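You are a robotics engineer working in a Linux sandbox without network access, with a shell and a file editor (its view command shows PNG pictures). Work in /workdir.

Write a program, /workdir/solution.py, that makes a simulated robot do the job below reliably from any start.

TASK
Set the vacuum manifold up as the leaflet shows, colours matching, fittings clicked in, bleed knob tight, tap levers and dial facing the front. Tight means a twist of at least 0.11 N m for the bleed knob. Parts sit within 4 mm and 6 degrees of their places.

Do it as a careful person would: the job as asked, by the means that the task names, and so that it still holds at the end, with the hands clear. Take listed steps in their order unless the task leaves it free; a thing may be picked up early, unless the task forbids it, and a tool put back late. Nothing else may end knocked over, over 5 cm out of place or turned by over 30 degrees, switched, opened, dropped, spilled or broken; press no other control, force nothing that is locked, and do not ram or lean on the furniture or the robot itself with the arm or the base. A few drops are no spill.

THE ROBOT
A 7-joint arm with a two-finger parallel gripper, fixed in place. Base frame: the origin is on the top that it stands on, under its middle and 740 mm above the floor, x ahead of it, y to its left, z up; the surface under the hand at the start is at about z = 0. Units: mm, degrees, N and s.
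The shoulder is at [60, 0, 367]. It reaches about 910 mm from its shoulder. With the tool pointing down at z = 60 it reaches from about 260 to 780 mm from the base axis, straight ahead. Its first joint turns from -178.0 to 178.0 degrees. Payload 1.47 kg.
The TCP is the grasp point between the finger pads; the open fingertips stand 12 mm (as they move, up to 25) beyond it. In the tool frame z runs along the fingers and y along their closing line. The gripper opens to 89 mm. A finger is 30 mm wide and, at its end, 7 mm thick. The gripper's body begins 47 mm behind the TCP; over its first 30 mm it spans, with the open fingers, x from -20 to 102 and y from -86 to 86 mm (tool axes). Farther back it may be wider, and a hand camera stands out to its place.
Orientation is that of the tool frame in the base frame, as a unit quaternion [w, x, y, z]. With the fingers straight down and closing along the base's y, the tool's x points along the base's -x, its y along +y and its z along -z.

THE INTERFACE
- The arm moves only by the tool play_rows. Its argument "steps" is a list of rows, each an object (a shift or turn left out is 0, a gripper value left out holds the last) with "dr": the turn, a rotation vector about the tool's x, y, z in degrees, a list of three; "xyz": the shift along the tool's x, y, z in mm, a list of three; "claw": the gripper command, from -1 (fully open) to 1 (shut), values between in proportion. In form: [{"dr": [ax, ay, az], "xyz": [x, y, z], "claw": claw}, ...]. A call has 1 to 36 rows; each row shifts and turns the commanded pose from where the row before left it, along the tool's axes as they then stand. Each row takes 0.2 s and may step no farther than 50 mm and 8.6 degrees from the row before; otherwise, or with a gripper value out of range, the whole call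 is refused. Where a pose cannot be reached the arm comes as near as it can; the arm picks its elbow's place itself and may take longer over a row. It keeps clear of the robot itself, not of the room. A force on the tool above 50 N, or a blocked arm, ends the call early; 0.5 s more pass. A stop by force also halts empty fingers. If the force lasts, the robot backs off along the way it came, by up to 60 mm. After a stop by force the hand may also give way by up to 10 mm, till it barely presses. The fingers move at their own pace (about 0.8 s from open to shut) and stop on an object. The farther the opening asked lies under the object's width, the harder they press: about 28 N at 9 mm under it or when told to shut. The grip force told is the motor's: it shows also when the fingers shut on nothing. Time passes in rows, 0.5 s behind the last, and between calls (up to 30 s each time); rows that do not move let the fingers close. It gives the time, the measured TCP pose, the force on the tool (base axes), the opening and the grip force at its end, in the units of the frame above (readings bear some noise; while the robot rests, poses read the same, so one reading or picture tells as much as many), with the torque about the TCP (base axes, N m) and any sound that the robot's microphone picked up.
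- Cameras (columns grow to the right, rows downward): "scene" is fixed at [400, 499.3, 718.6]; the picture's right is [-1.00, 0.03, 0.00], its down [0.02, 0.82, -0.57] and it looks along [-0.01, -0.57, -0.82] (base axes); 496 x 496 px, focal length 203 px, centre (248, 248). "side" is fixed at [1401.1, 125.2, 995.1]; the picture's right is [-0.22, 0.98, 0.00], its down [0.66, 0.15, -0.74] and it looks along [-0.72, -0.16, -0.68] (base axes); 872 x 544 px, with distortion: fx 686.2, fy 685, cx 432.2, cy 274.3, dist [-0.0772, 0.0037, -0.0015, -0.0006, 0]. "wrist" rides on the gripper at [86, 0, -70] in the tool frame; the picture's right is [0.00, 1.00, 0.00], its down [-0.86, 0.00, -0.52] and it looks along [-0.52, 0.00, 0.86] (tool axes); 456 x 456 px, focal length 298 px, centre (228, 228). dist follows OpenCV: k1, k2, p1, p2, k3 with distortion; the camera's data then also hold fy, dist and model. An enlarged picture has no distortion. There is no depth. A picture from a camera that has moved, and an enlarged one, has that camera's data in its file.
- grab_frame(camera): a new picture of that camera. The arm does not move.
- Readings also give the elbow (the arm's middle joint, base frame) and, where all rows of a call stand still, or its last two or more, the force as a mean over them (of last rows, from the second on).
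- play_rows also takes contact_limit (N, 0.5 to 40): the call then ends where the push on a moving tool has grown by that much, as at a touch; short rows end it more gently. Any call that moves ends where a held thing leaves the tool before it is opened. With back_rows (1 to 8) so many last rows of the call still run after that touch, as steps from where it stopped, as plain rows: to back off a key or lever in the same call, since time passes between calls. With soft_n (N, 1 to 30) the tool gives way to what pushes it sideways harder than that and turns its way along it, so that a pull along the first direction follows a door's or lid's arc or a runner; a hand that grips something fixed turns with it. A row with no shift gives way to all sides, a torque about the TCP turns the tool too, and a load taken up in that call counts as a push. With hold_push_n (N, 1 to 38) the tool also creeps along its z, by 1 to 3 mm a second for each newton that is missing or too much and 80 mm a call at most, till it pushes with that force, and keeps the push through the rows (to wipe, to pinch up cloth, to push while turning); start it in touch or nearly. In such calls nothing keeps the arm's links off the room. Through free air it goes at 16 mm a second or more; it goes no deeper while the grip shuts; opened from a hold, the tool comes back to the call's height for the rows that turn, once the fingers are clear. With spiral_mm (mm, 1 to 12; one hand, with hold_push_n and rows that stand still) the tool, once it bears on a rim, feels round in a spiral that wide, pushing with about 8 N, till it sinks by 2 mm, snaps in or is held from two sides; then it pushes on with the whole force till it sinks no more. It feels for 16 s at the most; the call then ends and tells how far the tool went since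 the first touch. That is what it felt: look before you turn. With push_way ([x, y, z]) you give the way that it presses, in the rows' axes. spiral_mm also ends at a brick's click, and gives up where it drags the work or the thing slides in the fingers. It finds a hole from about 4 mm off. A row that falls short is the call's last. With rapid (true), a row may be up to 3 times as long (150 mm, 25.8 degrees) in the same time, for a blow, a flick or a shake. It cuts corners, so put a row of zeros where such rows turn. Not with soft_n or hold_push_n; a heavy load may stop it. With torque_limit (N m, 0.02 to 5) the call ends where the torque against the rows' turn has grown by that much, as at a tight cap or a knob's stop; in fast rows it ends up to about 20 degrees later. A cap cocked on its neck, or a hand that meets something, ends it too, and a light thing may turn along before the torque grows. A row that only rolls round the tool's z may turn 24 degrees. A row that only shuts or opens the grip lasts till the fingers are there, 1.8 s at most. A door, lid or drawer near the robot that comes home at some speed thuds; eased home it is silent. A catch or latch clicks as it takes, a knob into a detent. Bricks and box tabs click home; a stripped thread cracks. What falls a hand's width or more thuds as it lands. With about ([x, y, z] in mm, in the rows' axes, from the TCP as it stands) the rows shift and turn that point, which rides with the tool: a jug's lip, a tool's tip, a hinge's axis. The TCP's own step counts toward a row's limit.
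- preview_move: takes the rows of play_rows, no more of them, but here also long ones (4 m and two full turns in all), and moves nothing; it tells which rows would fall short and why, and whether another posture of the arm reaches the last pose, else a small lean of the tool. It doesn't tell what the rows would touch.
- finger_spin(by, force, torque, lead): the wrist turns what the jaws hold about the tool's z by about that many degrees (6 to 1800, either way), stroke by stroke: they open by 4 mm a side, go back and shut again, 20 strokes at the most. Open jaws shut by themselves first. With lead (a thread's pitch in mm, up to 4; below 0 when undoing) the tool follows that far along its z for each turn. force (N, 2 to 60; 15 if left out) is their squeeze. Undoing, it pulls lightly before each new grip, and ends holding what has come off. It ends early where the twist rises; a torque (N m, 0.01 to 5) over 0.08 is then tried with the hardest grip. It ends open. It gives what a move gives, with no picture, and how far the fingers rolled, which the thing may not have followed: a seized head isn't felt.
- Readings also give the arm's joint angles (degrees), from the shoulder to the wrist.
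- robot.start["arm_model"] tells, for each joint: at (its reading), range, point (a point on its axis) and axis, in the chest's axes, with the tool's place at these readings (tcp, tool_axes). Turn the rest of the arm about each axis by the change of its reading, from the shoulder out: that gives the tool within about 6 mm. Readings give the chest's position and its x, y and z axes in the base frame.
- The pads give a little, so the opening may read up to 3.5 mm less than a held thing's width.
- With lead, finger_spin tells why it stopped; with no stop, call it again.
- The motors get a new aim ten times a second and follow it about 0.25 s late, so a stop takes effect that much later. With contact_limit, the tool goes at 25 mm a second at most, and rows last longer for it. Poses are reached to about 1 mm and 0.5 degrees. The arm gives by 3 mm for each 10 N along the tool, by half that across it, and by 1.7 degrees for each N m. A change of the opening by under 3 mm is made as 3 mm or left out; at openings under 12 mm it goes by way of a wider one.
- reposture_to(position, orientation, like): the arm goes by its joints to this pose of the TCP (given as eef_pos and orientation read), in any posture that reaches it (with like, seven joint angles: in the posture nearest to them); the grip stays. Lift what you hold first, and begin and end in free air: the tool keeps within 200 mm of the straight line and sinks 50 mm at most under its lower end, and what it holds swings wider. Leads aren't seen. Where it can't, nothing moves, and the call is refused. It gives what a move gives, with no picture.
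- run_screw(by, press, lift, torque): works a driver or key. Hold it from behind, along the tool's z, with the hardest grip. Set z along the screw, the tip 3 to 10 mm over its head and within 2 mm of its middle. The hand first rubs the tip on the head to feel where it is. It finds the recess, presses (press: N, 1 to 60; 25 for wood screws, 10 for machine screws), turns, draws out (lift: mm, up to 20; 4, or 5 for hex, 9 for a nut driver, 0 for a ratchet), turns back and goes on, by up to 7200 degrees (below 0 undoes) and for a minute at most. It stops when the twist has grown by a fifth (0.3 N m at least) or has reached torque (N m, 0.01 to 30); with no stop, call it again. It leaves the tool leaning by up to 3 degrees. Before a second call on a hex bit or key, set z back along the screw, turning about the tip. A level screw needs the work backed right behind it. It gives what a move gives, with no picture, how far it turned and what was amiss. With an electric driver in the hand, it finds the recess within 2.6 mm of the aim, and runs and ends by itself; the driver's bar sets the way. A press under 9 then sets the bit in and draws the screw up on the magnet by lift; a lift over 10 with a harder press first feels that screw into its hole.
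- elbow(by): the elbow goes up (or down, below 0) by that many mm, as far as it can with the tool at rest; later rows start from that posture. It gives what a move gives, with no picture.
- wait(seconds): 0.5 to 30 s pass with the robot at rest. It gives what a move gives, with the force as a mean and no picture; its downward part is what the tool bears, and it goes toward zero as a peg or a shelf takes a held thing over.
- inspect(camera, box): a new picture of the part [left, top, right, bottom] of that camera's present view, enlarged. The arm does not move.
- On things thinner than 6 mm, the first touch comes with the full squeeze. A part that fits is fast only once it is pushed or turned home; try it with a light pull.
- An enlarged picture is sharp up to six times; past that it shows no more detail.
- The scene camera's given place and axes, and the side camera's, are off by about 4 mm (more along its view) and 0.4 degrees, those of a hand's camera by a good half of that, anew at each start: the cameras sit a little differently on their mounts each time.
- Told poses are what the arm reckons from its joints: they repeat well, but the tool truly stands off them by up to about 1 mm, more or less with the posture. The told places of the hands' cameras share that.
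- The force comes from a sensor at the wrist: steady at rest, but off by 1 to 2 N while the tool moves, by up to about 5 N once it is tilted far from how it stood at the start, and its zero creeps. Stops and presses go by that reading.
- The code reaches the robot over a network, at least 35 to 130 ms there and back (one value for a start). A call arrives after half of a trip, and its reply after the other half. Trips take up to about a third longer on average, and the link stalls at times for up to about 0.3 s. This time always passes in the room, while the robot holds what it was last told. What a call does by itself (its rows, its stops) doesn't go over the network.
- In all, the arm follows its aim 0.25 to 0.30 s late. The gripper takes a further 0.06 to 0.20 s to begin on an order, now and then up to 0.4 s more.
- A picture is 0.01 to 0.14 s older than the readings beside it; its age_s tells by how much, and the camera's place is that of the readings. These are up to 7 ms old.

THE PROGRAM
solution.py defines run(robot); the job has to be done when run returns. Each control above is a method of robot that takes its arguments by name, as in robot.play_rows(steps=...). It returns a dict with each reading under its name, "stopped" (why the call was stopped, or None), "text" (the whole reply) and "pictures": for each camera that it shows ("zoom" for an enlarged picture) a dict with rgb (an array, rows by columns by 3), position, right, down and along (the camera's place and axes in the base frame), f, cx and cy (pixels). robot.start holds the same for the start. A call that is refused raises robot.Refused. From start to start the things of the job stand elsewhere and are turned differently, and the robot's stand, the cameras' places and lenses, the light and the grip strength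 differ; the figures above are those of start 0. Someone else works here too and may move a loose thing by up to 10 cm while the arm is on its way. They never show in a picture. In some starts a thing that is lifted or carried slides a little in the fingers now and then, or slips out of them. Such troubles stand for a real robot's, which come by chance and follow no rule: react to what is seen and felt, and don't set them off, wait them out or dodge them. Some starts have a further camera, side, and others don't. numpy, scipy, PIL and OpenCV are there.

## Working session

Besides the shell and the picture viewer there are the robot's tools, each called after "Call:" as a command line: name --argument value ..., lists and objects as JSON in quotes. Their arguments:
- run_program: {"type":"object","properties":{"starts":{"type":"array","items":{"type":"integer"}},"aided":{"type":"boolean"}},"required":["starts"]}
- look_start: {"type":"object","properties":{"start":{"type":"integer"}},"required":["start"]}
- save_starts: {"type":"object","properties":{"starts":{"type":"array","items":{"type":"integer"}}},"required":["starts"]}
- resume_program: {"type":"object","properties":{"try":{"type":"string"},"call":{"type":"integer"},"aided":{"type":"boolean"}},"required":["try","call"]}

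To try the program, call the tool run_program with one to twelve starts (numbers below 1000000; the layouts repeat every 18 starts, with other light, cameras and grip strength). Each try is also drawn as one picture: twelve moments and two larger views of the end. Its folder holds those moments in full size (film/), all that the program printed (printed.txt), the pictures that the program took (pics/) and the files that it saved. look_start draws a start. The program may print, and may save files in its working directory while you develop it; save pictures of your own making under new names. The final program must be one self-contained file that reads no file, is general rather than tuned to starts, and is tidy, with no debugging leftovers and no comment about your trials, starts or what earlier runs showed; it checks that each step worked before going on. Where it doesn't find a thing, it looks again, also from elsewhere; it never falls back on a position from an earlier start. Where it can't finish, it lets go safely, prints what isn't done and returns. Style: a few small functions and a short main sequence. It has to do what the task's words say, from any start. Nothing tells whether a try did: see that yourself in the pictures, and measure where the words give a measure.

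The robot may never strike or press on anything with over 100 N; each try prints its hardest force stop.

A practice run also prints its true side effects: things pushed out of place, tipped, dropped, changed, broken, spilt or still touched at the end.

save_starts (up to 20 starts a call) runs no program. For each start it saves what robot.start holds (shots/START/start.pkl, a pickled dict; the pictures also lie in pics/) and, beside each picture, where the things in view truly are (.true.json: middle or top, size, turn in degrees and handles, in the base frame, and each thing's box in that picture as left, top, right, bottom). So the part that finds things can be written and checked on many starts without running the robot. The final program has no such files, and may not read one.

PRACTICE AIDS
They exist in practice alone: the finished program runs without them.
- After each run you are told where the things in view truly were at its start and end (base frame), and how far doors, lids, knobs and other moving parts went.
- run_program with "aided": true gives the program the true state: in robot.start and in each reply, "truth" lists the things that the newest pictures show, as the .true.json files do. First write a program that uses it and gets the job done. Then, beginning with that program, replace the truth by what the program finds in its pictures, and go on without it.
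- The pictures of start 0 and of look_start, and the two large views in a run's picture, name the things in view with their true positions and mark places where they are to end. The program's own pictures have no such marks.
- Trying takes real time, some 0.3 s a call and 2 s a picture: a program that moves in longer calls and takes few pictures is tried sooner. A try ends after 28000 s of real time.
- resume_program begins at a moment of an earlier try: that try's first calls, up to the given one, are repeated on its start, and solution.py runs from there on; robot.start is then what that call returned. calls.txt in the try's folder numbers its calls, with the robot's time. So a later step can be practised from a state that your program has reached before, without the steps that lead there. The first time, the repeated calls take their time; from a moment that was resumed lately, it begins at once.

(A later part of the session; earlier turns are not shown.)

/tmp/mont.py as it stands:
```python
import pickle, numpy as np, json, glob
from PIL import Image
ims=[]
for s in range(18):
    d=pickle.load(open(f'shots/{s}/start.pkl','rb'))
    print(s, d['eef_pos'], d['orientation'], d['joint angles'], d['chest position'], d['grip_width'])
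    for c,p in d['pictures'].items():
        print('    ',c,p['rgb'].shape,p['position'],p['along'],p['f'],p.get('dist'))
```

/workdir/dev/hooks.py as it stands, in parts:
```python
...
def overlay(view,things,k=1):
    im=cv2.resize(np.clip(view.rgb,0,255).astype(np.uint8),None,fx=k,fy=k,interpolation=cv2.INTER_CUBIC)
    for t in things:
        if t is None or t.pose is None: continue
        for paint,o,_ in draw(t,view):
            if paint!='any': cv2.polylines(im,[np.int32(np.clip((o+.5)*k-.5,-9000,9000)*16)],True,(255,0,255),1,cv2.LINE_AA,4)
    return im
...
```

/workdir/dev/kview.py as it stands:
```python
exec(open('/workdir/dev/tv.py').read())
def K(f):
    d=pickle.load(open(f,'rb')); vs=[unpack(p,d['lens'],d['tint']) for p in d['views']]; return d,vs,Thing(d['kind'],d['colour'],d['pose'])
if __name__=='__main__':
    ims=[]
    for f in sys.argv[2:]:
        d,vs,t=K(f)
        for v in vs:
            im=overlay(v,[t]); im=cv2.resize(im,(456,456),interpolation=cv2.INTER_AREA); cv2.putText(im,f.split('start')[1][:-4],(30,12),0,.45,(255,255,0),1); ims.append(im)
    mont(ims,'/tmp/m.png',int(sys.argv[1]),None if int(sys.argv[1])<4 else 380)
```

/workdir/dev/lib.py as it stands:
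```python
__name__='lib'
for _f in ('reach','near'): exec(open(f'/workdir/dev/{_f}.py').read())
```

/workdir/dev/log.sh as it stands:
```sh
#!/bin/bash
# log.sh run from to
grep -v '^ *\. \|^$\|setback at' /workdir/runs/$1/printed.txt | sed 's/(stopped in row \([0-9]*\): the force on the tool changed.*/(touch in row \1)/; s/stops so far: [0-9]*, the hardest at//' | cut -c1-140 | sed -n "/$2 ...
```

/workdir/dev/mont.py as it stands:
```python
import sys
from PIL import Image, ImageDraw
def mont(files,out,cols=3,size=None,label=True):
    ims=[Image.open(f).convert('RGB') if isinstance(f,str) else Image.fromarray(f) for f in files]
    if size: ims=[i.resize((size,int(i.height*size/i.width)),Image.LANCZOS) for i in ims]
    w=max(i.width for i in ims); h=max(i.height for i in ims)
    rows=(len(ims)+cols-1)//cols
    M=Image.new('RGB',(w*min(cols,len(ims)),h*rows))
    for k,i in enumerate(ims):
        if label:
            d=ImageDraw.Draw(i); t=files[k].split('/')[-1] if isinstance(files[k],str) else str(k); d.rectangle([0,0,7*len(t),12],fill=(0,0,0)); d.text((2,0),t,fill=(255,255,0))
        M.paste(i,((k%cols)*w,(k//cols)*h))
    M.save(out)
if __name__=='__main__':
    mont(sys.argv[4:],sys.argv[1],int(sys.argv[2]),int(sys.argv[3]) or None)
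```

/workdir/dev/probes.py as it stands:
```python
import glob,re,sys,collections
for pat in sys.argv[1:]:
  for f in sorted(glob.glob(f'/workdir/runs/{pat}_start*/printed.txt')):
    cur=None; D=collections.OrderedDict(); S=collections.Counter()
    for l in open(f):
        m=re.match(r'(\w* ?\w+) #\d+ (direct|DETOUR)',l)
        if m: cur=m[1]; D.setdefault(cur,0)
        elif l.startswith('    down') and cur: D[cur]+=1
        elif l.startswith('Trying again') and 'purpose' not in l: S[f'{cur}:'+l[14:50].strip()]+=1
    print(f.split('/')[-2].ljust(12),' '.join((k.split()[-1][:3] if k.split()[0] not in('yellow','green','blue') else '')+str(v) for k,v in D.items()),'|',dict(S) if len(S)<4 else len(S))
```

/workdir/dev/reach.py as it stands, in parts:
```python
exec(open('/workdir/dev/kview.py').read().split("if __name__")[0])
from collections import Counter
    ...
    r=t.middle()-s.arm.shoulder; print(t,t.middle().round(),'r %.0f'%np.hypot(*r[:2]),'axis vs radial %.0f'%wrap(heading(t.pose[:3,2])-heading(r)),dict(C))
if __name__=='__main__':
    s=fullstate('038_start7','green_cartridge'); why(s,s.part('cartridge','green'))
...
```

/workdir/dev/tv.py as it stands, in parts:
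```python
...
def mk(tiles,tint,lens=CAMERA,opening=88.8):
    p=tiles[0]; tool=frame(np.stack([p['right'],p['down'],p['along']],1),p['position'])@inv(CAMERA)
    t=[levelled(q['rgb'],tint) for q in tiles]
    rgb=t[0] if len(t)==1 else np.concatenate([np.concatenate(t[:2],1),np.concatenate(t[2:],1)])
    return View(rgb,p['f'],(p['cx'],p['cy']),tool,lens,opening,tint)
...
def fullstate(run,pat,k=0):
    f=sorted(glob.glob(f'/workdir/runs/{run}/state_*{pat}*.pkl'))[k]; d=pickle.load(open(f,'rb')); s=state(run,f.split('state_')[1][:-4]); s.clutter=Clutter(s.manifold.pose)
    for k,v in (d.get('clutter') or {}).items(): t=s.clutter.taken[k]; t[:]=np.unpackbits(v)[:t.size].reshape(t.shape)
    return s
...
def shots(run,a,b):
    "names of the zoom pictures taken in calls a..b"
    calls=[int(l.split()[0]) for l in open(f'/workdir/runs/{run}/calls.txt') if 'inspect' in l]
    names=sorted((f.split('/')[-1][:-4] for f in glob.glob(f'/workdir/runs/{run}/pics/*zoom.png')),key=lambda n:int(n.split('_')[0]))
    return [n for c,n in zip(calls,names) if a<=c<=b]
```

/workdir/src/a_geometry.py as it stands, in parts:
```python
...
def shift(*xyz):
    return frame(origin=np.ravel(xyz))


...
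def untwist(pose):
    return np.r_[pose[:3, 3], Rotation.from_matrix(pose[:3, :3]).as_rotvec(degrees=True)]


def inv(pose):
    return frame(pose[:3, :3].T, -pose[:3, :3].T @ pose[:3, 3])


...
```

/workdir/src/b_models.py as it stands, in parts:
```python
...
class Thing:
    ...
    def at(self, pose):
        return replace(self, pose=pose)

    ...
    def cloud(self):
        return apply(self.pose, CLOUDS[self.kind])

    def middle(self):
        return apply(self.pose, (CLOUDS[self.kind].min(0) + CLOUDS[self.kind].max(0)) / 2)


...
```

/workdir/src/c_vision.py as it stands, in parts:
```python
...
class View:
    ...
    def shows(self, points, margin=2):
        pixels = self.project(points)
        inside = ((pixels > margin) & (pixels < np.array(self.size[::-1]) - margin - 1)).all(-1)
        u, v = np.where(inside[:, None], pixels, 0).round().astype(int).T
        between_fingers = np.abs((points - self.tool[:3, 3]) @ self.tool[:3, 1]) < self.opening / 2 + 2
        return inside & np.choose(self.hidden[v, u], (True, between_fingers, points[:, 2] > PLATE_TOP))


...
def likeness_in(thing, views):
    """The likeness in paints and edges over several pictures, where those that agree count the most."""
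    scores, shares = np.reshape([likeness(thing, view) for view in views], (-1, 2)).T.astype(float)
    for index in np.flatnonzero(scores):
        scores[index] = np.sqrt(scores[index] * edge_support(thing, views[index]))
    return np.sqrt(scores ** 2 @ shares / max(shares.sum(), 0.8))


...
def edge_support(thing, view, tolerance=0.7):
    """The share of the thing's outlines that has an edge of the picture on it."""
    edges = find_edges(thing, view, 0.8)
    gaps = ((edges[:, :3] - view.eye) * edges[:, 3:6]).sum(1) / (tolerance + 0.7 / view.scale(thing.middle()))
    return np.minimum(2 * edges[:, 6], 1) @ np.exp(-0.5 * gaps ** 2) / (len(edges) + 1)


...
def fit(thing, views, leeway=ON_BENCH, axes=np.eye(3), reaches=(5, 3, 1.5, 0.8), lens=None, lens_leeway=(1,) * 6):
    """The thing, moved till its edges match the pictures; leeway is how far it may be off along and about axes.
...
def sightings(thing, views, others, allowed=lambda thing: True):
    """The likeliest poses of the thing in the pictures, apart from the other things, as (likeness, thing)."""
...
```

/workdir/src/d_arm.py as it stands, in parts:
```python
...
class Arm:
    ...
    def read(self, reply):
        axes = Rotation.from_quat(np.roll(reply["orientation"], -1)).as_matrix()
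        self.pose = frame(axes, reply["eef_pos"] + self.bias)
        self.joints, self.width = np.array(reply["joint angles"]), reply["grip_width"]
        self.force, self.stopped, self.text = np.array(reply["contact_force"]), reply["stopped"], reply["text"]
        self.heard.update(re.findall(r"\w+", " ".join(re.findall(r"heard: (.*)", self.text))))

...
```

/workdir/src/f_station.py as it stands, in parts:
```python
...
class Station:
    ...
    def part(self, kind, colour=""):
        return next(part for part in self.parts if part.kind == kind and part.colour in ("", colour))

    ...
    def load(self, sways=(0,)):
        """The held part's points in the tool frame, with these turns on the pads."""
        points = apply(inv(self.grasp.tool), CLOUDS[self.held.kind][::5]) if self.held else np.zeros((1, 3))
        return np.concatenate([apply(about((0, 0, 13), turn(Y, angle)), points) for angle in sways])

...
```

```bash
cd /workdir; python3 dev/probes.py 045; dev/log.sh 045_start72 "^stock" "^knob" 70
```

```text
045_start66  car1 via1 1 1 1 lid1 kno1 nip4 gau5 tap1 0 6 5 car1 1 1 | {'yellow tap:the hand was held up (stopped in row': 1, 'blue tap:the fingers cannot get at the yellow': 17}
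045_start67  car1 via1 1 2 1 lid1 kno1 nip1 gau1 tap1 1 2 2 car1 1 1 2 | {'gauge:the fingers did not shut on the gaug': 1}
045_start68  car2 via1 1 6 1 lid1 kno1 nip1 gau2 tap1 1 1 1 car4 1 1 1 | {'nipple:the nipple has slid too far in the f': 1}
045_start69  car1 via1 1 1 2 lid1 kno1 nip1 gau5 tap1 1 1 1 car1 3 1 1 | {'lid:the hand was held up (stopped in row': 1}
045_start70  car1 via1 1 1 2 lid1 kno1 nip2 gau1 tap1 1 1 1 car1 1 1 1 | {}
045_start71  car1 via1 1 1 2 lid1 kno1 nip2 gau1 tap1 1 1 1 car1 3 8 3 | {}
045_start72  car56 lid1 kno20 | {'carrier:the carrier does not go in.': 3, 'carrier:the carrier is nowhere to be seen.': 17, 'lid:the hand was held up (stopped in row': 3}
045_start73  car1 via2 1 2 1 lid1 kno1 nip2 gau1 tap2 2 1 1 car1 1 1 5 | {}
stock missing [] lens [ 0.13  2.27 -3.    0.3  -0.12 -0.12]
  host manifold [ 0.2  0.2 -0. ] lik 0.64 2
carrier #95 direct slants 0 0 w 16 30  lik 0.80 at [-248. -152.   38.]
    hover lik 0.88 shown 1.00
    held 0.61 SLID [-1.3  1.2 -0.1] 0.76
    down [-0.   0.7 78.3] F [-0.2 -0.3 -1.1] w 13.5 row 3: touch
    down [-1.1 -0.1 76.5] F [0.  0.1 0.1] w 13.5 row 2: touch
    down [-0.1 -0.9 77.8] F [ 0.1  0.  -1.6] w 13.5 row 3: touch
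    down [ 0.4 -1.7 75.9] F [-0.6 -0.7  0.4] w 13.5 row 2: touch
    held 0.50 SLID [-0.5  0.1 -0.3] 0.78
    down [-0.8  2.9 79.4] F [ 0.2 -0.2 -0.5] w 13.5 row 2: touch
    down [-2.4 -1.2 79.2] F [-0.4  0.  -0.1] w 13.5 row 2: touch
    down [-0.9 -1.5 76.9] F [-0.5 -1.2  0.3] w 13.5 row 2: touch
    down [ 1.   0.4 78.5] F [ 0.  -0.3 -1.1] w 13.5 row 2: touch
    down [ 1.6  0.9 76.5] F [ 0.3 -0.4  0.5] w 13.5 row 2: touch
    down [-3.2  1.9 78.3] F [ 0.3 -0.3 -0.1] w 13.5 row 2: touch
    down [-2.   2.2 76.3] F [ 0.1 -0.7  0. ] w 13.5 row 2: touch
    held 0.42 SLID [-2.6 -0.3 -2.5] 0.78
    held 0.82 
    down [ 0.3 -2.3 77.1] F [-0.3 -0.9 -1.2] w 13.5 row 3: touch
    down [ 0.7 -2.8 75.6] F [-0.9 -1.8  0.3] w 13.5 row 2: touch
    down [ 0.6  2.5 78.9] F [-0.8  0.   0.7] w 13.5 row 3: touch
    down [-4.3 -0.9 77.5] F [-0.4 -0.4 -1.1] w 13.5 row 3: touch
    down [-2.8 -1.9 75.8] F [-0.3  0.3  0.3] w 13.5 row 2: touch
    down [ 3.1 -0.9 77.4] F [-0.4 -0.3 -1.2] w 13.5 row 3: touch
    down [ 3.1 -1.4 75.7] F [0.2 0.9 0.5] w 13.5 row 2: touch
    held 0.66 SLID [ 0.3 -0.2  0.6] 0.89
    down [-2.3  3.2 79.4] F [-0.2  0.1  0.1] w 13.5 row 2: touch
Trying again: the carrier does not go in.
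    held 0.13 SLID [ 0.1  3.7 -0.5] 0.81
  host manifold [0.1 0.4 0. ] lik 0.65 2
carrier #236 direct slants 0 0 w 16 30  lik 0.83 at [-248. -152.   37.]
    hover lik 0.90 shown 1.00
    held 0.57 SLID [-0.8 -0.  -0.2] 0.78
    down [-1.6  0.  78.6] F [-0.1 -0.1 -0.7] w 13.5 row 3: touch
    down [-0.2 -0.5 78.5] F [-0.8 -0.4 -1.3] w 13.5 row 3: touch
    down [ 0.7 -1.  77.8] F [-0.6 -0.1  0.3] w 13.5 row 2: touch
    held 0.68 
    down [-0.3  2.2 79.3] F [ 0.2 -0.2 -0.1] w 13.5 row 2: touch
    down [-2.8 -1.3 78.7] F [-0.1 -0.5 -0.3] w 13.5 row 2: touch
    down [-1.7 -2.1 77.3] F [-0.3  0.1  0.2] w 13.5 row 2: touch
    down [ 1.6  0.3 79.2] F [-0.2 -0.5 -1.6] w 13.5 row 2: touch
    down [ 0.7 -0.8 77.2] F [ 0.4  0.3 -0.2] w 13.5 row 2: touch
    down [-3.7  1.5 78.4] F [-0.1  0.1 -0.2] w 13.5 row 3: touch
    down [-0.7  0.9 77.3] F [-0.2  0.2  0.1] w 13.5 row 2: touch
    held 0.69 
    down [ 0.8 -1.4 78.9] F [ 0.2 -0.6 -1.3] w 13.5 row 3: touch
    down [ 0.6  2.3 78.8] F [-0.2 -0.3  0.1] w 13.5 row 2: touch
    down [-3.6 -1.7 79. ] F [-0.1 -0.6 -1.4] w 13.5 row 2: touch
    down [-2.8 -0.9 77.1] F [-0.5 -0.1  0.2] w 13.5 row 2: touch
    down [ 2.2 -0.3 78.6] F [ 0.  -0.3 -1.3] w 13.5 row 2: touch
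    down [ 2.9 -1.9 77.4] F [ 0.1  0.1 -0.3] w 13.5 row 2: touch
    held 0.58 SLID [-0.8 -0.3 -0.7] 0.79
    down [-2.9  3.  79.1] F [ 0.3  0.1 -0.1] w 13.5 row 2: touch
Trying again: the carrier does not go in.
    held 0.77 
  host manifold [ 0.1 -0.1  0.1] lik 0.65 2
carrier #364 direct slants 0 0 w 16 30  lik 0.84 at [-250. -151.   37.]
    hover lik 0.90 shown 1.00
    held 0.70 
    down [ 0.4  0.3 77.4] F [ 0.3 -0.3 -0.9] w 13.5 row 3: touch
    down [ 0.6  0.2 76.1] F [-0.1 -0.6  0.4] w 13.5 row 2: touch
    down [ 0.5 -0.3 77.9] F [ 0.4 -0.4 -1.1] w 13.5 row 2: touch
    down [-0.4  0.  75.7] F [ 0.3 -0.7  0.2] w 13.5 row 2: touch
    held 0.71 
    down [-0.5  1.4 77.3] F [ 0.1 -0.7 -1.1] w 13.5 row 3: touch
    down [-0.2  0.9 75.8] F [ 0.   0.5 -0.1] w 13.5 row 2: touch
    down [-1.4 -1.9 77.4] F [-0.2  0.  -0.6] w 13.5 row 2: touch
    down [-2.3 -0.4 75.7] F [-0.8 -0.4  0.7] w 13.5 row 2: touch
    down [ 2.  -0.1 77.3] F [ 0.2 -0.1 -1.4] w 13.5 row 2: touch
```

```bash
cd /workdir; dev/log.sh 045_start66 "^red tap" "^green tap" 110
```

```text
red tap #743 direct slants 0 0 w 22 36  lik 0.84 at [241.  30.  27.]
    hover lik 0.74 shown 1.00
    held 0.48 SLID [-0.3 -2.8  0.8] 0.85
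    held 0.85 
    down [-0.2  0.1  1. ] F [-0.8 -0.2  0.4] w 22.0 row 6: touch
    seen [ 0.9  0.3  1.8 -0.8 -0.1 -0.9] lik 0.81 2
    pushed to 0.9 lean [0. 0. 0.] SNAP
    seen [ 0.6 -0.4  0.6 -0.7 -0.8 -0.5] lik 0.86 2
  host lid [ 0.4 -0.2  0.1] lik 0.94 2
yellow tap #823 direct slants 0 0 w 22 36  lik 0.85 at [242. -22.  27.]
    hover lik 0.78 shown 1.00
Trying again: the hand was held up (stopped in row 3: the held thing left the tool; the commanded pose is now the measured one).
  host lid [ 0.  -0.3  0. ] lik 0.92 2
    seen [ -1.   -0.2   1.6  -4.   -3.3 -60.2] lik 0.14 2
green tap #902 DETOUR slants 52 38 w 14.6 28.6  lik 0.82 at [244. -74.  27.]
```

```bash
cd /workdir; dev/log.sh 045_start72 "^carrier #364" "^knob" 200 | grep -v "    down" | uniq -c | head -50; ls runs/045_start72 | grep "^k" | head -40 | tr '\n' ' '; echo; dev/log.sh 045_start72 "^knob" "zzz" 30; dev/log.sh 045_start66 "^green tap" "^red cartridge" 200 | grep -v "    down" | uniq -c | head -70
```

```text
      1 carrier #364 direct slants 0 0 w 16 30  lik 0.84 at [-250. -151.   37.]
      1     hover lik 0.90 shown 1.00
      1     held 0.70 
      1     held 0.71 
      1     held 0.54 SLID [ 0.4 -1.1 -0.5] 0.81
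      1     held 0.73 
      1 Trying again: the carrier does not go in.
      1   host manifold [-0.2 -0.4 -0.1] lik 0.55 2
      1     seen [-5.5  0.9  1.7  0.  -0.  -1.1] lik 0.32 1
      1 Trying again: the carrier is nowhere to be seen.
      1   host manifold [-0.1  0.   0. ] lik 0.55 2
      1     seen [-3.6  1.4  6.3  0.  -0.  -1.4] lik 0.30 2
      1 Trying again: the carrier is nowhere to be seen.
      1   host manifold [-0.3  0.1 -0. ] lik 0.55 2
      1     seen [-2.8  1.2  6.7  0.  -0.  -1.4] lik 0.30 2
      1 Trying again: the carrier is nowhere to be seen.
      1   host manifold [ 0.1 -0.   0. ] lik 0.55 2
      1     seen [-3.4  1.3  5.6  0.  -0.  -1.4] lik 0.29 2
      1 Trying again: the carrier is nowhere to be seen.
      1   host manifold [0.5 0.2 0. ] lik 0.56 2
      1     seen [-4.7  0.8 11.5  0.   0.1 -1.2] lik 0.32 2
      1 Trying again: the carrier is nowhere to be seen.
      1   host manifold [-0.1  0.3 -0. ] lik 0.56 2
      1     seen [-4.   1.1  7.5  0.   0.1 -1.3] lik 0.31 2
      1 Trying again: the carrier is nowhere to be seen.
      1   host manifold [-0.3 -0.4  0. ] lik 0.56 2
      1     seen [-4.   1.3  6.9  0.   0.1 -1.3] lik 0.31 2
      1 Trying again: the carrier is nowhere to be seen.
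      1   host manifold [-0. -0. -0.] lik 0.55 2
      1     seen [-3.5  1.2  5.1 -0.   0.1 -1.4] lik 0.29 2
      1 Trying again: the carrier is nowhere to be seen.
      1   host manifold [-0. -0. -0.] lik 0.56 2
      1     seen [-3.5  1.   7.4  0.  -0.  -1.3] lik 0.30 2
      1 Trying again: the carrier is nowhere to be seen.
      1   host manifold [0.2 0.1 0. ] lik 0.56 2
      1     seen [-4.2  1.3 10.   0.  -0.  -1.4] lik 0.32 2
      1 Trying again: the carrier is nowhere to be seen.
      1   host manifold [-0.2 -0.2 -0. ] lik 0.55 2
      1     seen [-3.3  1.2  8.8  0.  -0.  -1.5] lik 0.30 2
      1 Trying again: the carrier is nowhere to be seen.
      1   host manifold [-0.1  0.2 -0. ] lik 0.55 2
      1     seen [-3.2  1.   8.3  0.  -0.1 -1.4] lik 0.30 2
      1 Trying again: the carrier is nowhere to be seen.
      1   host manifold [ 0.2 -0.1 -0. ] lik 0.55 2
      1     seen [-3.8  1.3  7.3  0.  -0.  -1.4] lik 0.30 2
      1 Trying again: the carrier is nowhere to be seen.
      1   host manifold [0.1 0.2 0.1] lik 0.56 2
      1     seen [-3.8  1.3  7.7  0.   0.1 -1.4] lik 0.31 2
      1 Trying again: the carrier is nowhere to be seen.
      1   host manifold [-0.3 -0.1 -0. ] lik 0.55 2
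k0078_stock_manifold.pkl k0087_host_manifold.pkl k0099_hover_carrier.pkl k0108_held_carrier.pkl k0128_held_carrier.pkl k0161_held_carrier.pkl k0167_held_carrier.pkl k0200_held_carrier.pkl k0210_held_carrier.pkl k0228_host_manifold.pkl k0240_hover_carrier.pkl k0249_held_carrier.pkl k0266_held_carrier.pkl k0299_held_carrier.pkl k0329_held_carrier.pkl k0338_held_carrier.pkl k0356_host_manifold.pkl k0371_hover_carrier.pkl k0384_held_carrier.pkl k0404_held_carrier.pkl k0440_held_carrier.pkl k0467_held_carrier.pkl k0492_host_manifold.pkl k0504_seen_carrier.pkl k0581_host_manifold.pkl k0588_seen_carrier.pkl k0663_host_manifold.pkl k0670_seen_carrier.pkl k0739_host_manifold.pkl k0746_seen_carrier.pkl k0833_host_manifold.pkl k0840_seen_carrier.pkl k0919_host_manifold.pkl k0926_seen_carrier.pkl k0999_host_manifold.pkl k1006_seen_carrier.pkl k1074_host_manifold.pkl k1081_seen_carrier.pkl k1152_host_manifold.pkl k1159_seen_carrier.pkl 
knob #2096 direct slants 0 0 w 27.6 41.6  lik 0.86 at [ 154. -134.   14.]
    hover lik 0.72 shown 1.00
    held 0.53 SLID [-2.2  1.  -1.1] 0.84
    held 0.79 
    down [ 0.4 -0.1  6.8] F [-0.1 -0.7 -0.1] w 27.5 row 6: touch
    seen [-0.5 -1.1  7.1  1.7  1.  -0. ] lik 0.87 2
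    held 0.36 
    down [ 0.6 -0.2  5.9] F [ 0.1 -1.   0.2] w 27.5 row 5: touch
    seen [-0.1  0.4  6.9  2.   0.1 -0. ] lik 0.86 2
    held 0.32 SLID [ 0.7 -1.9 -0.4] 0.80
    down [ 0.7 -1.   6.5] F [ 0.6 -0.8  0.3] w 27.2 row 6: touch
    seen [ 0.4 -1.5  7.2  1.4  0.6 -0. ] lik 0.86 2
    held 0.19 
    down [0.4 0.3 5.4] F [ 0.7 -1.   0.4] w 28.0 row 6: touch
    seen [-0.8  0.9  7.1  1.9  1.1 -0. ] lik 0.85 2
    held 0.27 
    down [-0.5 -0.2  5.3] F [ 0.8 -0.7  0.3] w 27.5 row 5: touch
    seen [-0.8 -0.5  6.8  1.1  0.9 -0. ] lik 0.87 2
    held 0.52 
    down [ 0.8 -0.1  5.6] F [ 0.6 -0.8 -1. ] w 27.2 row 5: touch
    seen [-0.3 -0.7  6.9  1.6  0.6 -0. ] lik 0.90 2
    held 0.31 
    down [-1.6 -0.4  5.8] F [ 0.3 -0.4 -1.3] w 27.5 row 5: touch
    seen [-2.8  0.5  6.9  3.5  1.8 -0. ] lik 0.88 2
    held 0.49 
    down [-0.2 -0.9  5.6] F [ 0.7 -0.9 -1.7] w 27.5 row 5: touch
    seen [-1.4 -1.7  6.6  0.8  1.3 -0. ] lik 0.87 2
    held 0.41 
    down [0.6 0.4 5.7] F [ 1.4 -0.5 -1.8] w 27.2 row 5: touch
    seen [-0.1  0.7  6.9  2.3 -0.  -0. ] lik 0.87 2
      1 green tap #902 DETOUR slants 52 38 w 14.6 28.6  lik 0.82 at [244. -74.  27.]
      1     hover lik 0.79 shown 1.00
      1     held 0.70 SLID [ 1.8 -1.7  0. ] 0.84
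      1   host lid [ 0.1  0.1 -0. ] lik 0.93 2
      1     seen [ -1.    3.2   3.9  10.4  14.8 -72.2] lik 0.14 2
      1 blue tap #980 DETOUR slants 52 38 w 14.6 28.6  lik 0.84 at [ 245. -126.   27.]
      1     hover lik 0.82 shown 1.00
      1     held 0.46 
      1   host lid [-0.1  0.1 -0. ] lik 0.92 2
      1 Trying again: the fingers cannot get at the yellow tap.
      1   host lid [-0.1  0.   0. ] lik 0.93 2
      1 Trying again: the fingers cannot get at the yellow tap.
      1   host lid [-0. -0.  0.] lik 0.93 2
      1 Trying again: the fingers cannot get at the yellow tap.
      1   host lid [ 0. -0. -0.] lik 0.93 2
      1 Trying again: the fingers cannot get at the yellow tap.
      1   host lid [ 0.2 -0.1  0. ] lik 0.93 2
      1 Trying again: the fingers cannot get at the yellow tap.
      1   host lid [-0.1  0.1 -0. ] lik 0.93 2
      1 Trying again: the fingers cannot get at the yellow tap.
      1   host lid [-0.1 -0.2 -0. ] lik 0.93 2
      1 Trying again: the fingers cannot get at the yellow tap.
      1   host lid [-0.1  0.1  0. ] lik 0.91 2
      1 Trying again: the fingers cannot get at the yellow tap.
      1   host lid [ 0.1  0.  -0. ] lik 0.93 2
      1 Trying again: the fingers cannot get at the yellow tap.
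      1   host lid [-0.  -0.1  0. ] lik 0.91 2
      1 Trying again: the fingers cannot get at the yellow tap.
      1   host lid [ 0.1 -0.1 -0. ] lik 0.92 2
      1 Trying again: the fingers cannot get at the yellow tap.
      1   host lid [-0.1  0.1  0. ] lik 0.90 2
      1 Trying again: the fingers cannot get at the yellow tap.
      1   host lid [ 0.   0.2 -0. ] lik 0.93 2
      1 Trying again: the fingers cannot get at the yellow tap.
      1   host lid [-0.  -0.1  0. ] lik 0.93 2
      1 Trying again: the fingers cannot get at the yellow tap.
      1   host lid [ 0.2 -0.2 -0. ] lik 0.92 2
      1 Trying again: the fingers cannot get at the yellow tap.
      1   host lid [-0.  0.  0.] lik 0.93 2
      1 Trying again: the fingers cannot get at the yellow tap.
      1   host lid [-0.1  0.   0. ] lik 0.92 2
      1 Trying again: the fingers cannot get at the yellow tap.
      1 FAILED yellow tap
      1   host lid [-0.  -0.3  0. ] lik 0.98 2
      1 green tap #1342 direct slants 38 52 w 14.6 28.6  lik 0.83 at [ 163. -234.   11.]
      1     hover lik 0.86 shown 1.00
      1     held 0.59 SLID [ 0.8 -2.  -1.9] 0.87
      1     held 0.87 
      1     seen [-1.5 -1.2  1.9  0.  -0.2 -4.1] lik 0.78 2
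      1     turned [0.5 0.6 0.2] F [-0.9  0.1 -0.4] w 22.0 
      1     seen [-0.3  0.5  1.9  0.4 -0.1  1.2] lik 0.75 2
      1     pushed to 1.0 lean [-0. -0.  0.] SNAP
      1     seen [-0.3 -0.   0.3 -0.7 -0.4  1.2] lik 0.79 2
      1   host lid [-0.1  0.1  0. ] lik 0.92 2
      1 blue tap #1471 direct slants 38 52 w 14.6 28.6  lik 0.82 at [-242.  -40.   11.]
      1     hover lik 0.86 shown 1.00
      1     held 0.37 SLID [ 3.3 -2.5  2.7] 0.63
      1     held 0.62 
      1     held 0.56 SLID [-2.1  1.1 -0.8] 0.83
      1     held 0.82 
      1     seen [-1.4 -0.3  1.9 -0.1  0.3  0.9] lik 0.77 2
      1     turned [-0.8 -0.1  0.3] F [-1.1  0.   0. ] w 22.0 
      1     seen [-1.2 -0.   1.9  0.  -0.1  0.8] lik 0.77 2
      1     pushed to 0.9 lean [-0.  0.  0.] SNAP
      1     seen [-0.9 -0.2  0.8  0.1 -0.8  0.1] lik 0.79 2
      1   host lid [-1.2  0.6 -0.3] lik 0.93 2
      1 red cartridge #1596 DETOUR slants 30 30 w 17.4 61.4 SWIVEL 50 lik 0.92 at [337.  98.   9.]
```

```bash
cd /workdir; rm -f /tmp/m.png; R=runs/045_start72; OMP_NUM_THREADS=1 python3 dev/kview.py 4 $(ls $R/k*host* | head -1) $(ls $R/k*hover_carrier* | head -1) $(ls $R/k*held_carrier* | head -2) $(ls $R/k*stock*| head -1)
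```

```text
(no output)
```

View /tmp/m.png

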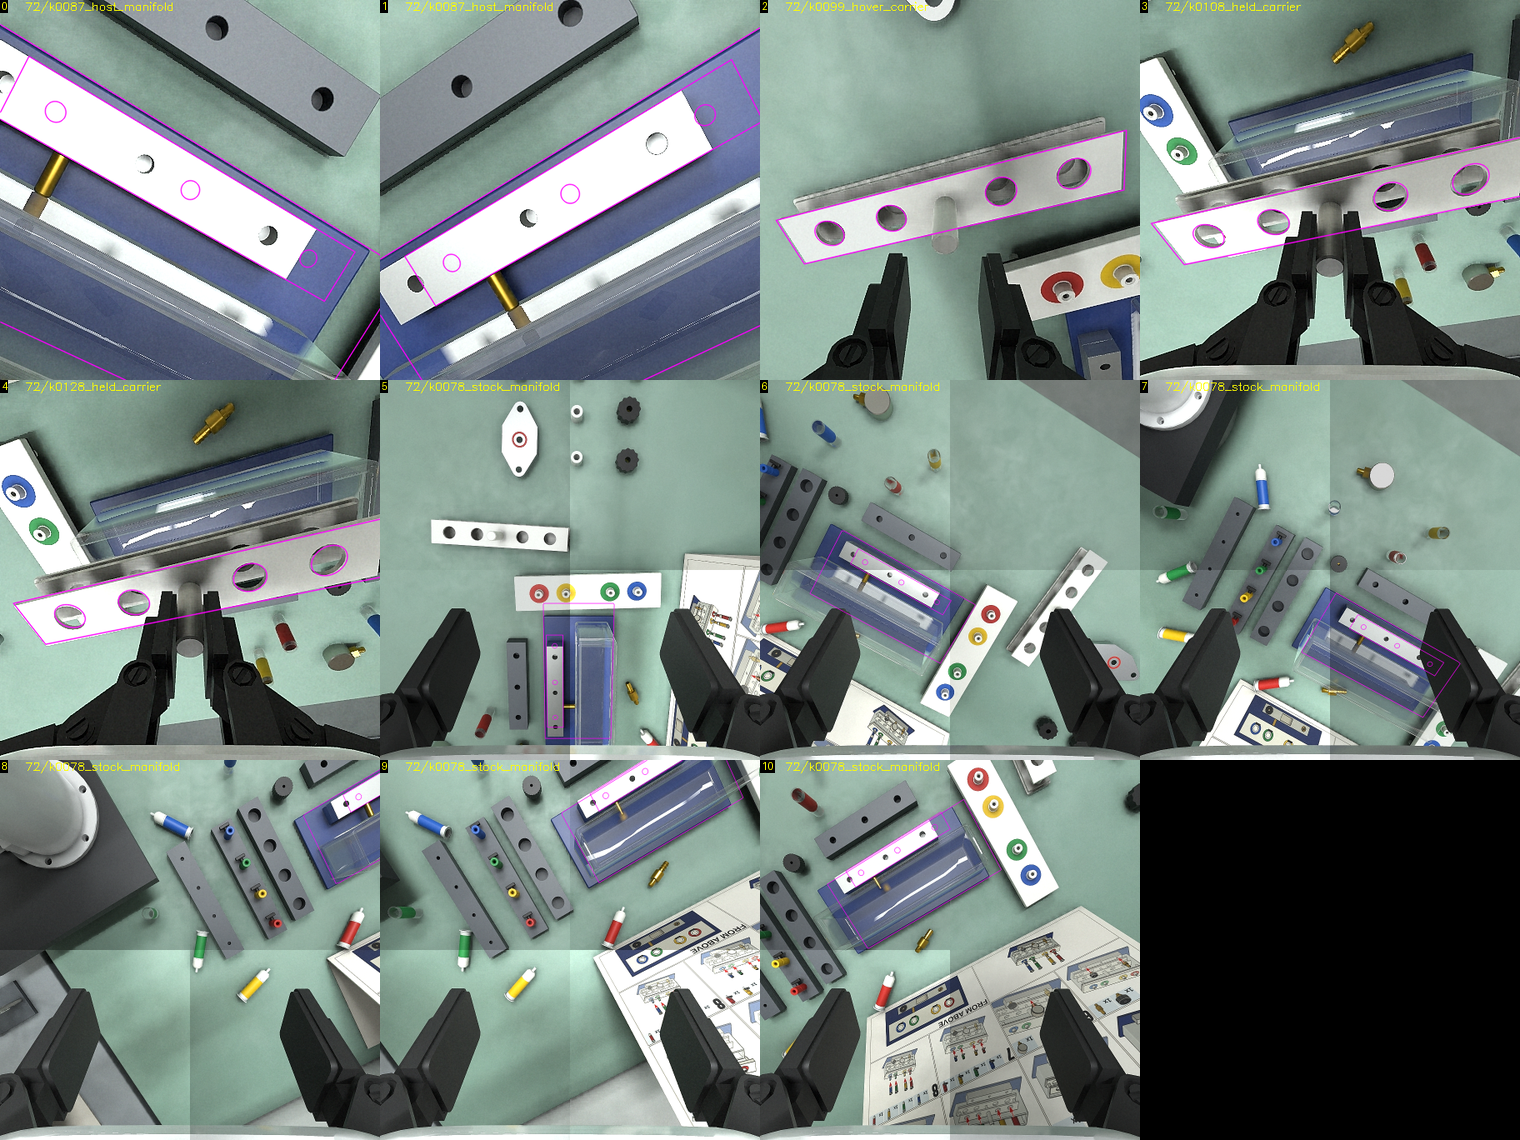

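```bash
cd /workdir; ls runs/045_start72/pics | grep png | head -24 | tr '\n' ' '; cat > /tmp/t51.py <<'P'
exec(open('/workdir/dev/kview.py').read().replace("__name__=='__main__'","False"))
from PIL import Image
run='045_start72'
d,vs,M=K(glob.glob(f'/workdir/runs/{run}/k*stock*')[0])
names=sorted(os.path.basename(f)[:-4] for f in glob.glob(f'/workdir/runs/{run}/pics/*zoom*.png'))[:13] if (os:=__import__('os')) else 0
def raw(n):
    q=json.load(open(f'/workdir/runs/{run}/pics/{n}.json')); q['rgb']=np.array(Image.open(f'/workdir/runs/{run}/pics/{n}.png').convert('RGB')); return q
first=mk([raw(n) for n in names[:4]],d['tint'])
cal=[mk([raw(n)],d['tint'],d['lens']) for n in names[8:13]]
for s,f in sightings(Thing('manifold'),[first],[]): print(s,untwist(inv(M.pose)@f.pose).round(1))
best=sightings(Thing('manifold'),[first],[])[0][1]
for x in range(-36,49,12):
    f=fit(M.at(M.pose@shift(x,0,0)),cal,reaches=(8,5,3,2,1.5,1,1)); print(x,untwist(inv(M.pose)@f.pose).round(1),'%.2f'%likeness_in(f,cal),[round(edge_support(f,v),2) for v in cal])
mont([cv2.resize(overlay(first,[best]),(456,456),interpolation=cv2.INTER_AREA)]+[overlay(v,[M]) for v in cal],'/tmp/m.png',3,456)
P
rm -f /tmp/m.png; OMP_NUM_THREADS=1 python3 -u /tmp/t51.py; ls runs/045_start66 | grep -i "yellow_tap\|state.*tap" | tr '\n' ' '; cat dev/reach.py | head -50
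```

```text
000_scene.png 000_side.png 000_wrist.png 007_zoom.png 008_zoom.png 009_zoom.png 010_zoom.png 012_zoom.png 013_zoom.png 014_zoom.png 015_zoom.png 019_zoom.png 026_zoom.png 030_zoom.png 038_zoom.png 043_zoom.png 049_zoom.png 050_zoom.png 051_zoom.png 052_zoom.png 058_zoom.png 059_zoom.png 060_zoom.png 061_zoom.png 0.5874408061196098 [ 6.7 -2.9 -0.  -0.  -0.  -0.1]
-36 [-43.2  -0.    0.   -0.   -0.    0. ] 0.48 [np.float64(0.46), np.float64(0.52), np.float64(0.45), np.float64(0.47), np.float64(0.46)]
-24 [-31.5  -0.    0.    0.   -0.   -0. ] 0.46 [np.float64(0.46), np.float64(0.43), np.float64(0.39), np.float64(0.34), np.float64(0.36)]
-12 [-13.3  -0.    0.    0.    0.    0. ] 0.51 [np.float64(0.51), np.float64(0.46), np.float64(0.42), np.float64(0.37), np.float64(0.39)]
0 [-0. -0.  0.  0.  0. -0.] 0.58 [np.float64(0.55), np.float64(0.52), np.float64(0.49), np.float64(0.45), np.float64(0.44)]
12 [22.8 -0.  -0.   0.  -0.   0. ] 0.85 [np.float64(0.72), np.float64(0.89), np.float64(0.81), np.float64(0.83), np.float64(0.79)]
24 [22.8 -0.  -0.   0.  -0.  -0. ] 0.85 [np.float64(0.72), np.float64(0.89), np.float64(0.81), np.float64(0.83), np.float64(0.79)]
36 [40.7 -0.   0.   0.   0.   0. ] 0.62 [np.float64(0.57), np.float64(0.55), np.float64(0.5), np.float64(0.46), np.float64(0.45)]
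48 [45.4 -0.   0.   0.   0.  -0. ] 0.61 [np.float64(0.55), np.float64(0.57), np.float64(0.52), np.float64(0.48), np.float64(0.46)]
k0830_hover_yellow_tap.pkl k0878_seen_yellow_tap.pkl k0956_seen_yellow_tap.pkl state_0725_red_tap.pkl state_0762_red_tap_over.pkl state_0804_yellow_tap.pkl state_1327_green_tap.pkl state_1359_green_tap_over.pkl state_1452_blue_tap.pkl state_1492_blue_tap_over.pkl v049_yellow_tap_hover.jpg v050_yellow_tap_seen.jpg v051_yellow_tap_seen.jpg v054_yellow_tap_seen.jpg v055_yellow_tap_seen.jpg exec(open('/workdir/dev/kview.py').read().split("if __name__")[0])
from collections import Counter
def why(s,t):
    room=s.cluttered_room(t); C=Counter(); G=list(grasps(t))
    for c,g in G:
        pose=t.pose@g.tool; cl=clearance(room,t,g,TAKING)[1]
        w='blocked' if not cl else 'ik' if s.arm.posture(pose) is None else 'arm' if room.posture(pose) is None else 'rise' if not access(room,t,g,TAKING)[1] else 'OK'
        C[w,g.width]+=1
    r=t.middle()-s.arm.shoulder; print(t,t.middle().round(),'r %.0f'%np.hypot(*r[:2]),'axis vs radial %.0f'%wrap(heading(t.pose[:3,2])-heading(r)),dict(C))
if __name__=='__main__':
    s=fullstate('038_start7','green_cartridge'); why(s,s.part('cartridge','green'))
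    s=fullstate('038_start12','red_cartridge'); why(s,s.part('cartridge','red')); why(s,s.part('cartridge','green'))
    for tilt in (0,15,30,38,45,52,60,70):
        for flip in (0,180):
            best=0
            for r in range(700,900,4):
                pose=shift(60+r,0,2)@turn(Y,180-tilt)@turn(Z,flip)@shift(0,0,-24); pose=raised(pose,1.3-hand_floor(pose,20))
                j=s.arm.posture(pose)
                if j is not None: best=(r,j.round(),apply(pose,(0,0,15)).round())
            print(tilt,flip,best)
```

View /tmp/m.png

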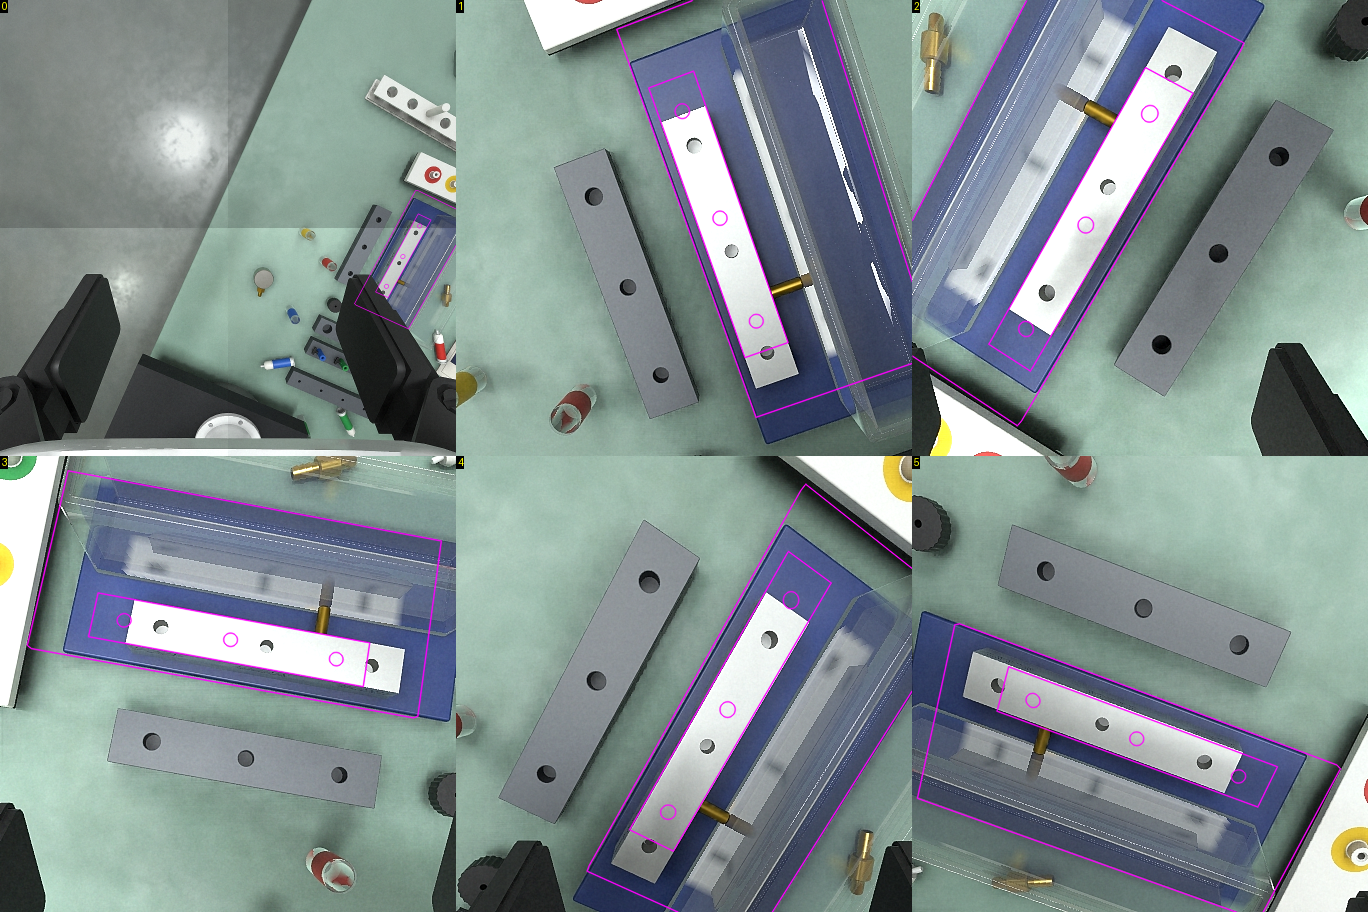

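```bash
cd /workdir; cat > /tmp/t52.py <<'P'
exec(open('/workdir/dev/lib.py').read())
run='045_start66'
s=fullstate(run,'green_tap'); t=s.part('tap','yellow'); print(untwist(t.pose).round(1),t.middle().round(1),t.pose[2,:3].round(2),'floor',t.cloud()[:,2].min())
why(s,t)
V=shots(run,1290,1327); print(len(V))
ims=[]
for v in V:
    v=v[-1] if isinstance(v,tuple) else v
    if v.shows(t.cloud()).mean()>.5: ims.append(overlay(v,[t]))
mont(ims,'/tmp/m.png',3,456)
P
grep -n "def shots" -A12 dev/tv.py; grep -n "def fullstate" -A10 dev/*.py | head -14; rm -f /tmp/m.png; OMP_NUM_THREADS=1 python3 -u /tmp/t52.py
```

```text
50:def shots(run,a,b):
51-    "names of the zoom pictures taken in calls a..b"
52-    calls=[int(l.split()[0]) for l in open(f'/workdir/runs/{run}/calls.txt') if 'inspect' in l]
53-    names=sorted((f.split('/')[-1][:-4] for f in glob.glob(f'/workdir/runs/{run}/pics/*zoom.png')),key=lambda n:int(n.split('_')[0]))
54-    return [n for c,n in zip(calls,names) if a<=c<=b]
dev/tv.py:40:def fullstate(run,pat,k=0):
dev/tv.py-41-    f=sorted(glob.glob(f'/workdir/runs/{run}/state_*{pat}*.pkl'))[k]; d=pickle.load(open(f,'rb')); s=state(run,f.split('state_')[1][:-4]); s.clutter=Clutter(s.manifold.pose)
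dev/tv.py-42-    for k,v in (d.get('clutter') or {}).items(): t=s.clutter.taken[k]; t[:]=np.unpackbits(v)[:t.size].reshape(t.shape)
dev/tv.py-43-    return s
dev/tv.py-44-def clutmap(s,k=1):
dev/tv.py-45-    im=np.zeros((330,500,3),np.uint8)
dev/tv.py-46-    for i,l in enumerate(s.clutter.taken): im[...,i]=255*s.clutter.taken[l]
dev/tv.py-47-    for t in s.known():
dev/tv.py-48-        q=np.round((apply(inv(s.manifold.pose),t.cloud())[:,:2]+(440,380))/2).astype(int); q=q[(q>=0).all(1)&(q<(500,330)).all(1)]; im[q[:,1],q[:,0]]=np.maximum(im[q[:,1],q[:,0]],70)
dev/tv.py-49-    return cv2.resize(im[::-1],None,fx=k,fy=k,interpolation=cv2.INTER_NEAREST)
dev/tv.py-50-def shots(run,a,b):
[ 658.8 -254.9   23.2  123.     6.1    3.3] [ 660.  -266.8    9.8] [-0.    0.84 -0.55] floor -0.6323321126606949
yellow tap [ 660. -267.   10.] r 657 axis vs radial -60 {('blocked', 12.6): 108, ('blocked', 14.6): 64}
8Traceback (most recent call last):
  File "/tmp/t52.py", line 9, in <module>
    if v.shows(t.cloud()).mean()>.5: ims.append(overlay(v,[t]))
       ^^^^^^^
AttributeError: 'str' object has no attribute 'shows'
```

View /tmp/m.png

```text
The path /tmp/m.png does not exist. Please provide a valid path.
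```

```bash
cd /workdir; cat > /tmp/t52.py <<'P'
exec(open('/workdir/dev/lib.py').read())
run='045_start66'
s=fullstate(run,'green_tap'); t=s.part('tap','yellow')
ims=[]
for n in shots(run,835,900)+shots(run,1300,1327):
    v=pic(run,n,s.lens,s.tint)
    if v.shows(t.cloud()).mean()>.5: im=overlay(v,[t]); cv2.putText(im,n,(30,12),0,.45,(255,255,0),1); ims.append(im)
mont(ims[:6]+ims[-2:],'/tmp/m.png',4,400)
P
rm -f /tmp/m.png; OMP_NUM_THREADS=1 python3 -u /tmp/t52.py
```

```text
(no output)
```

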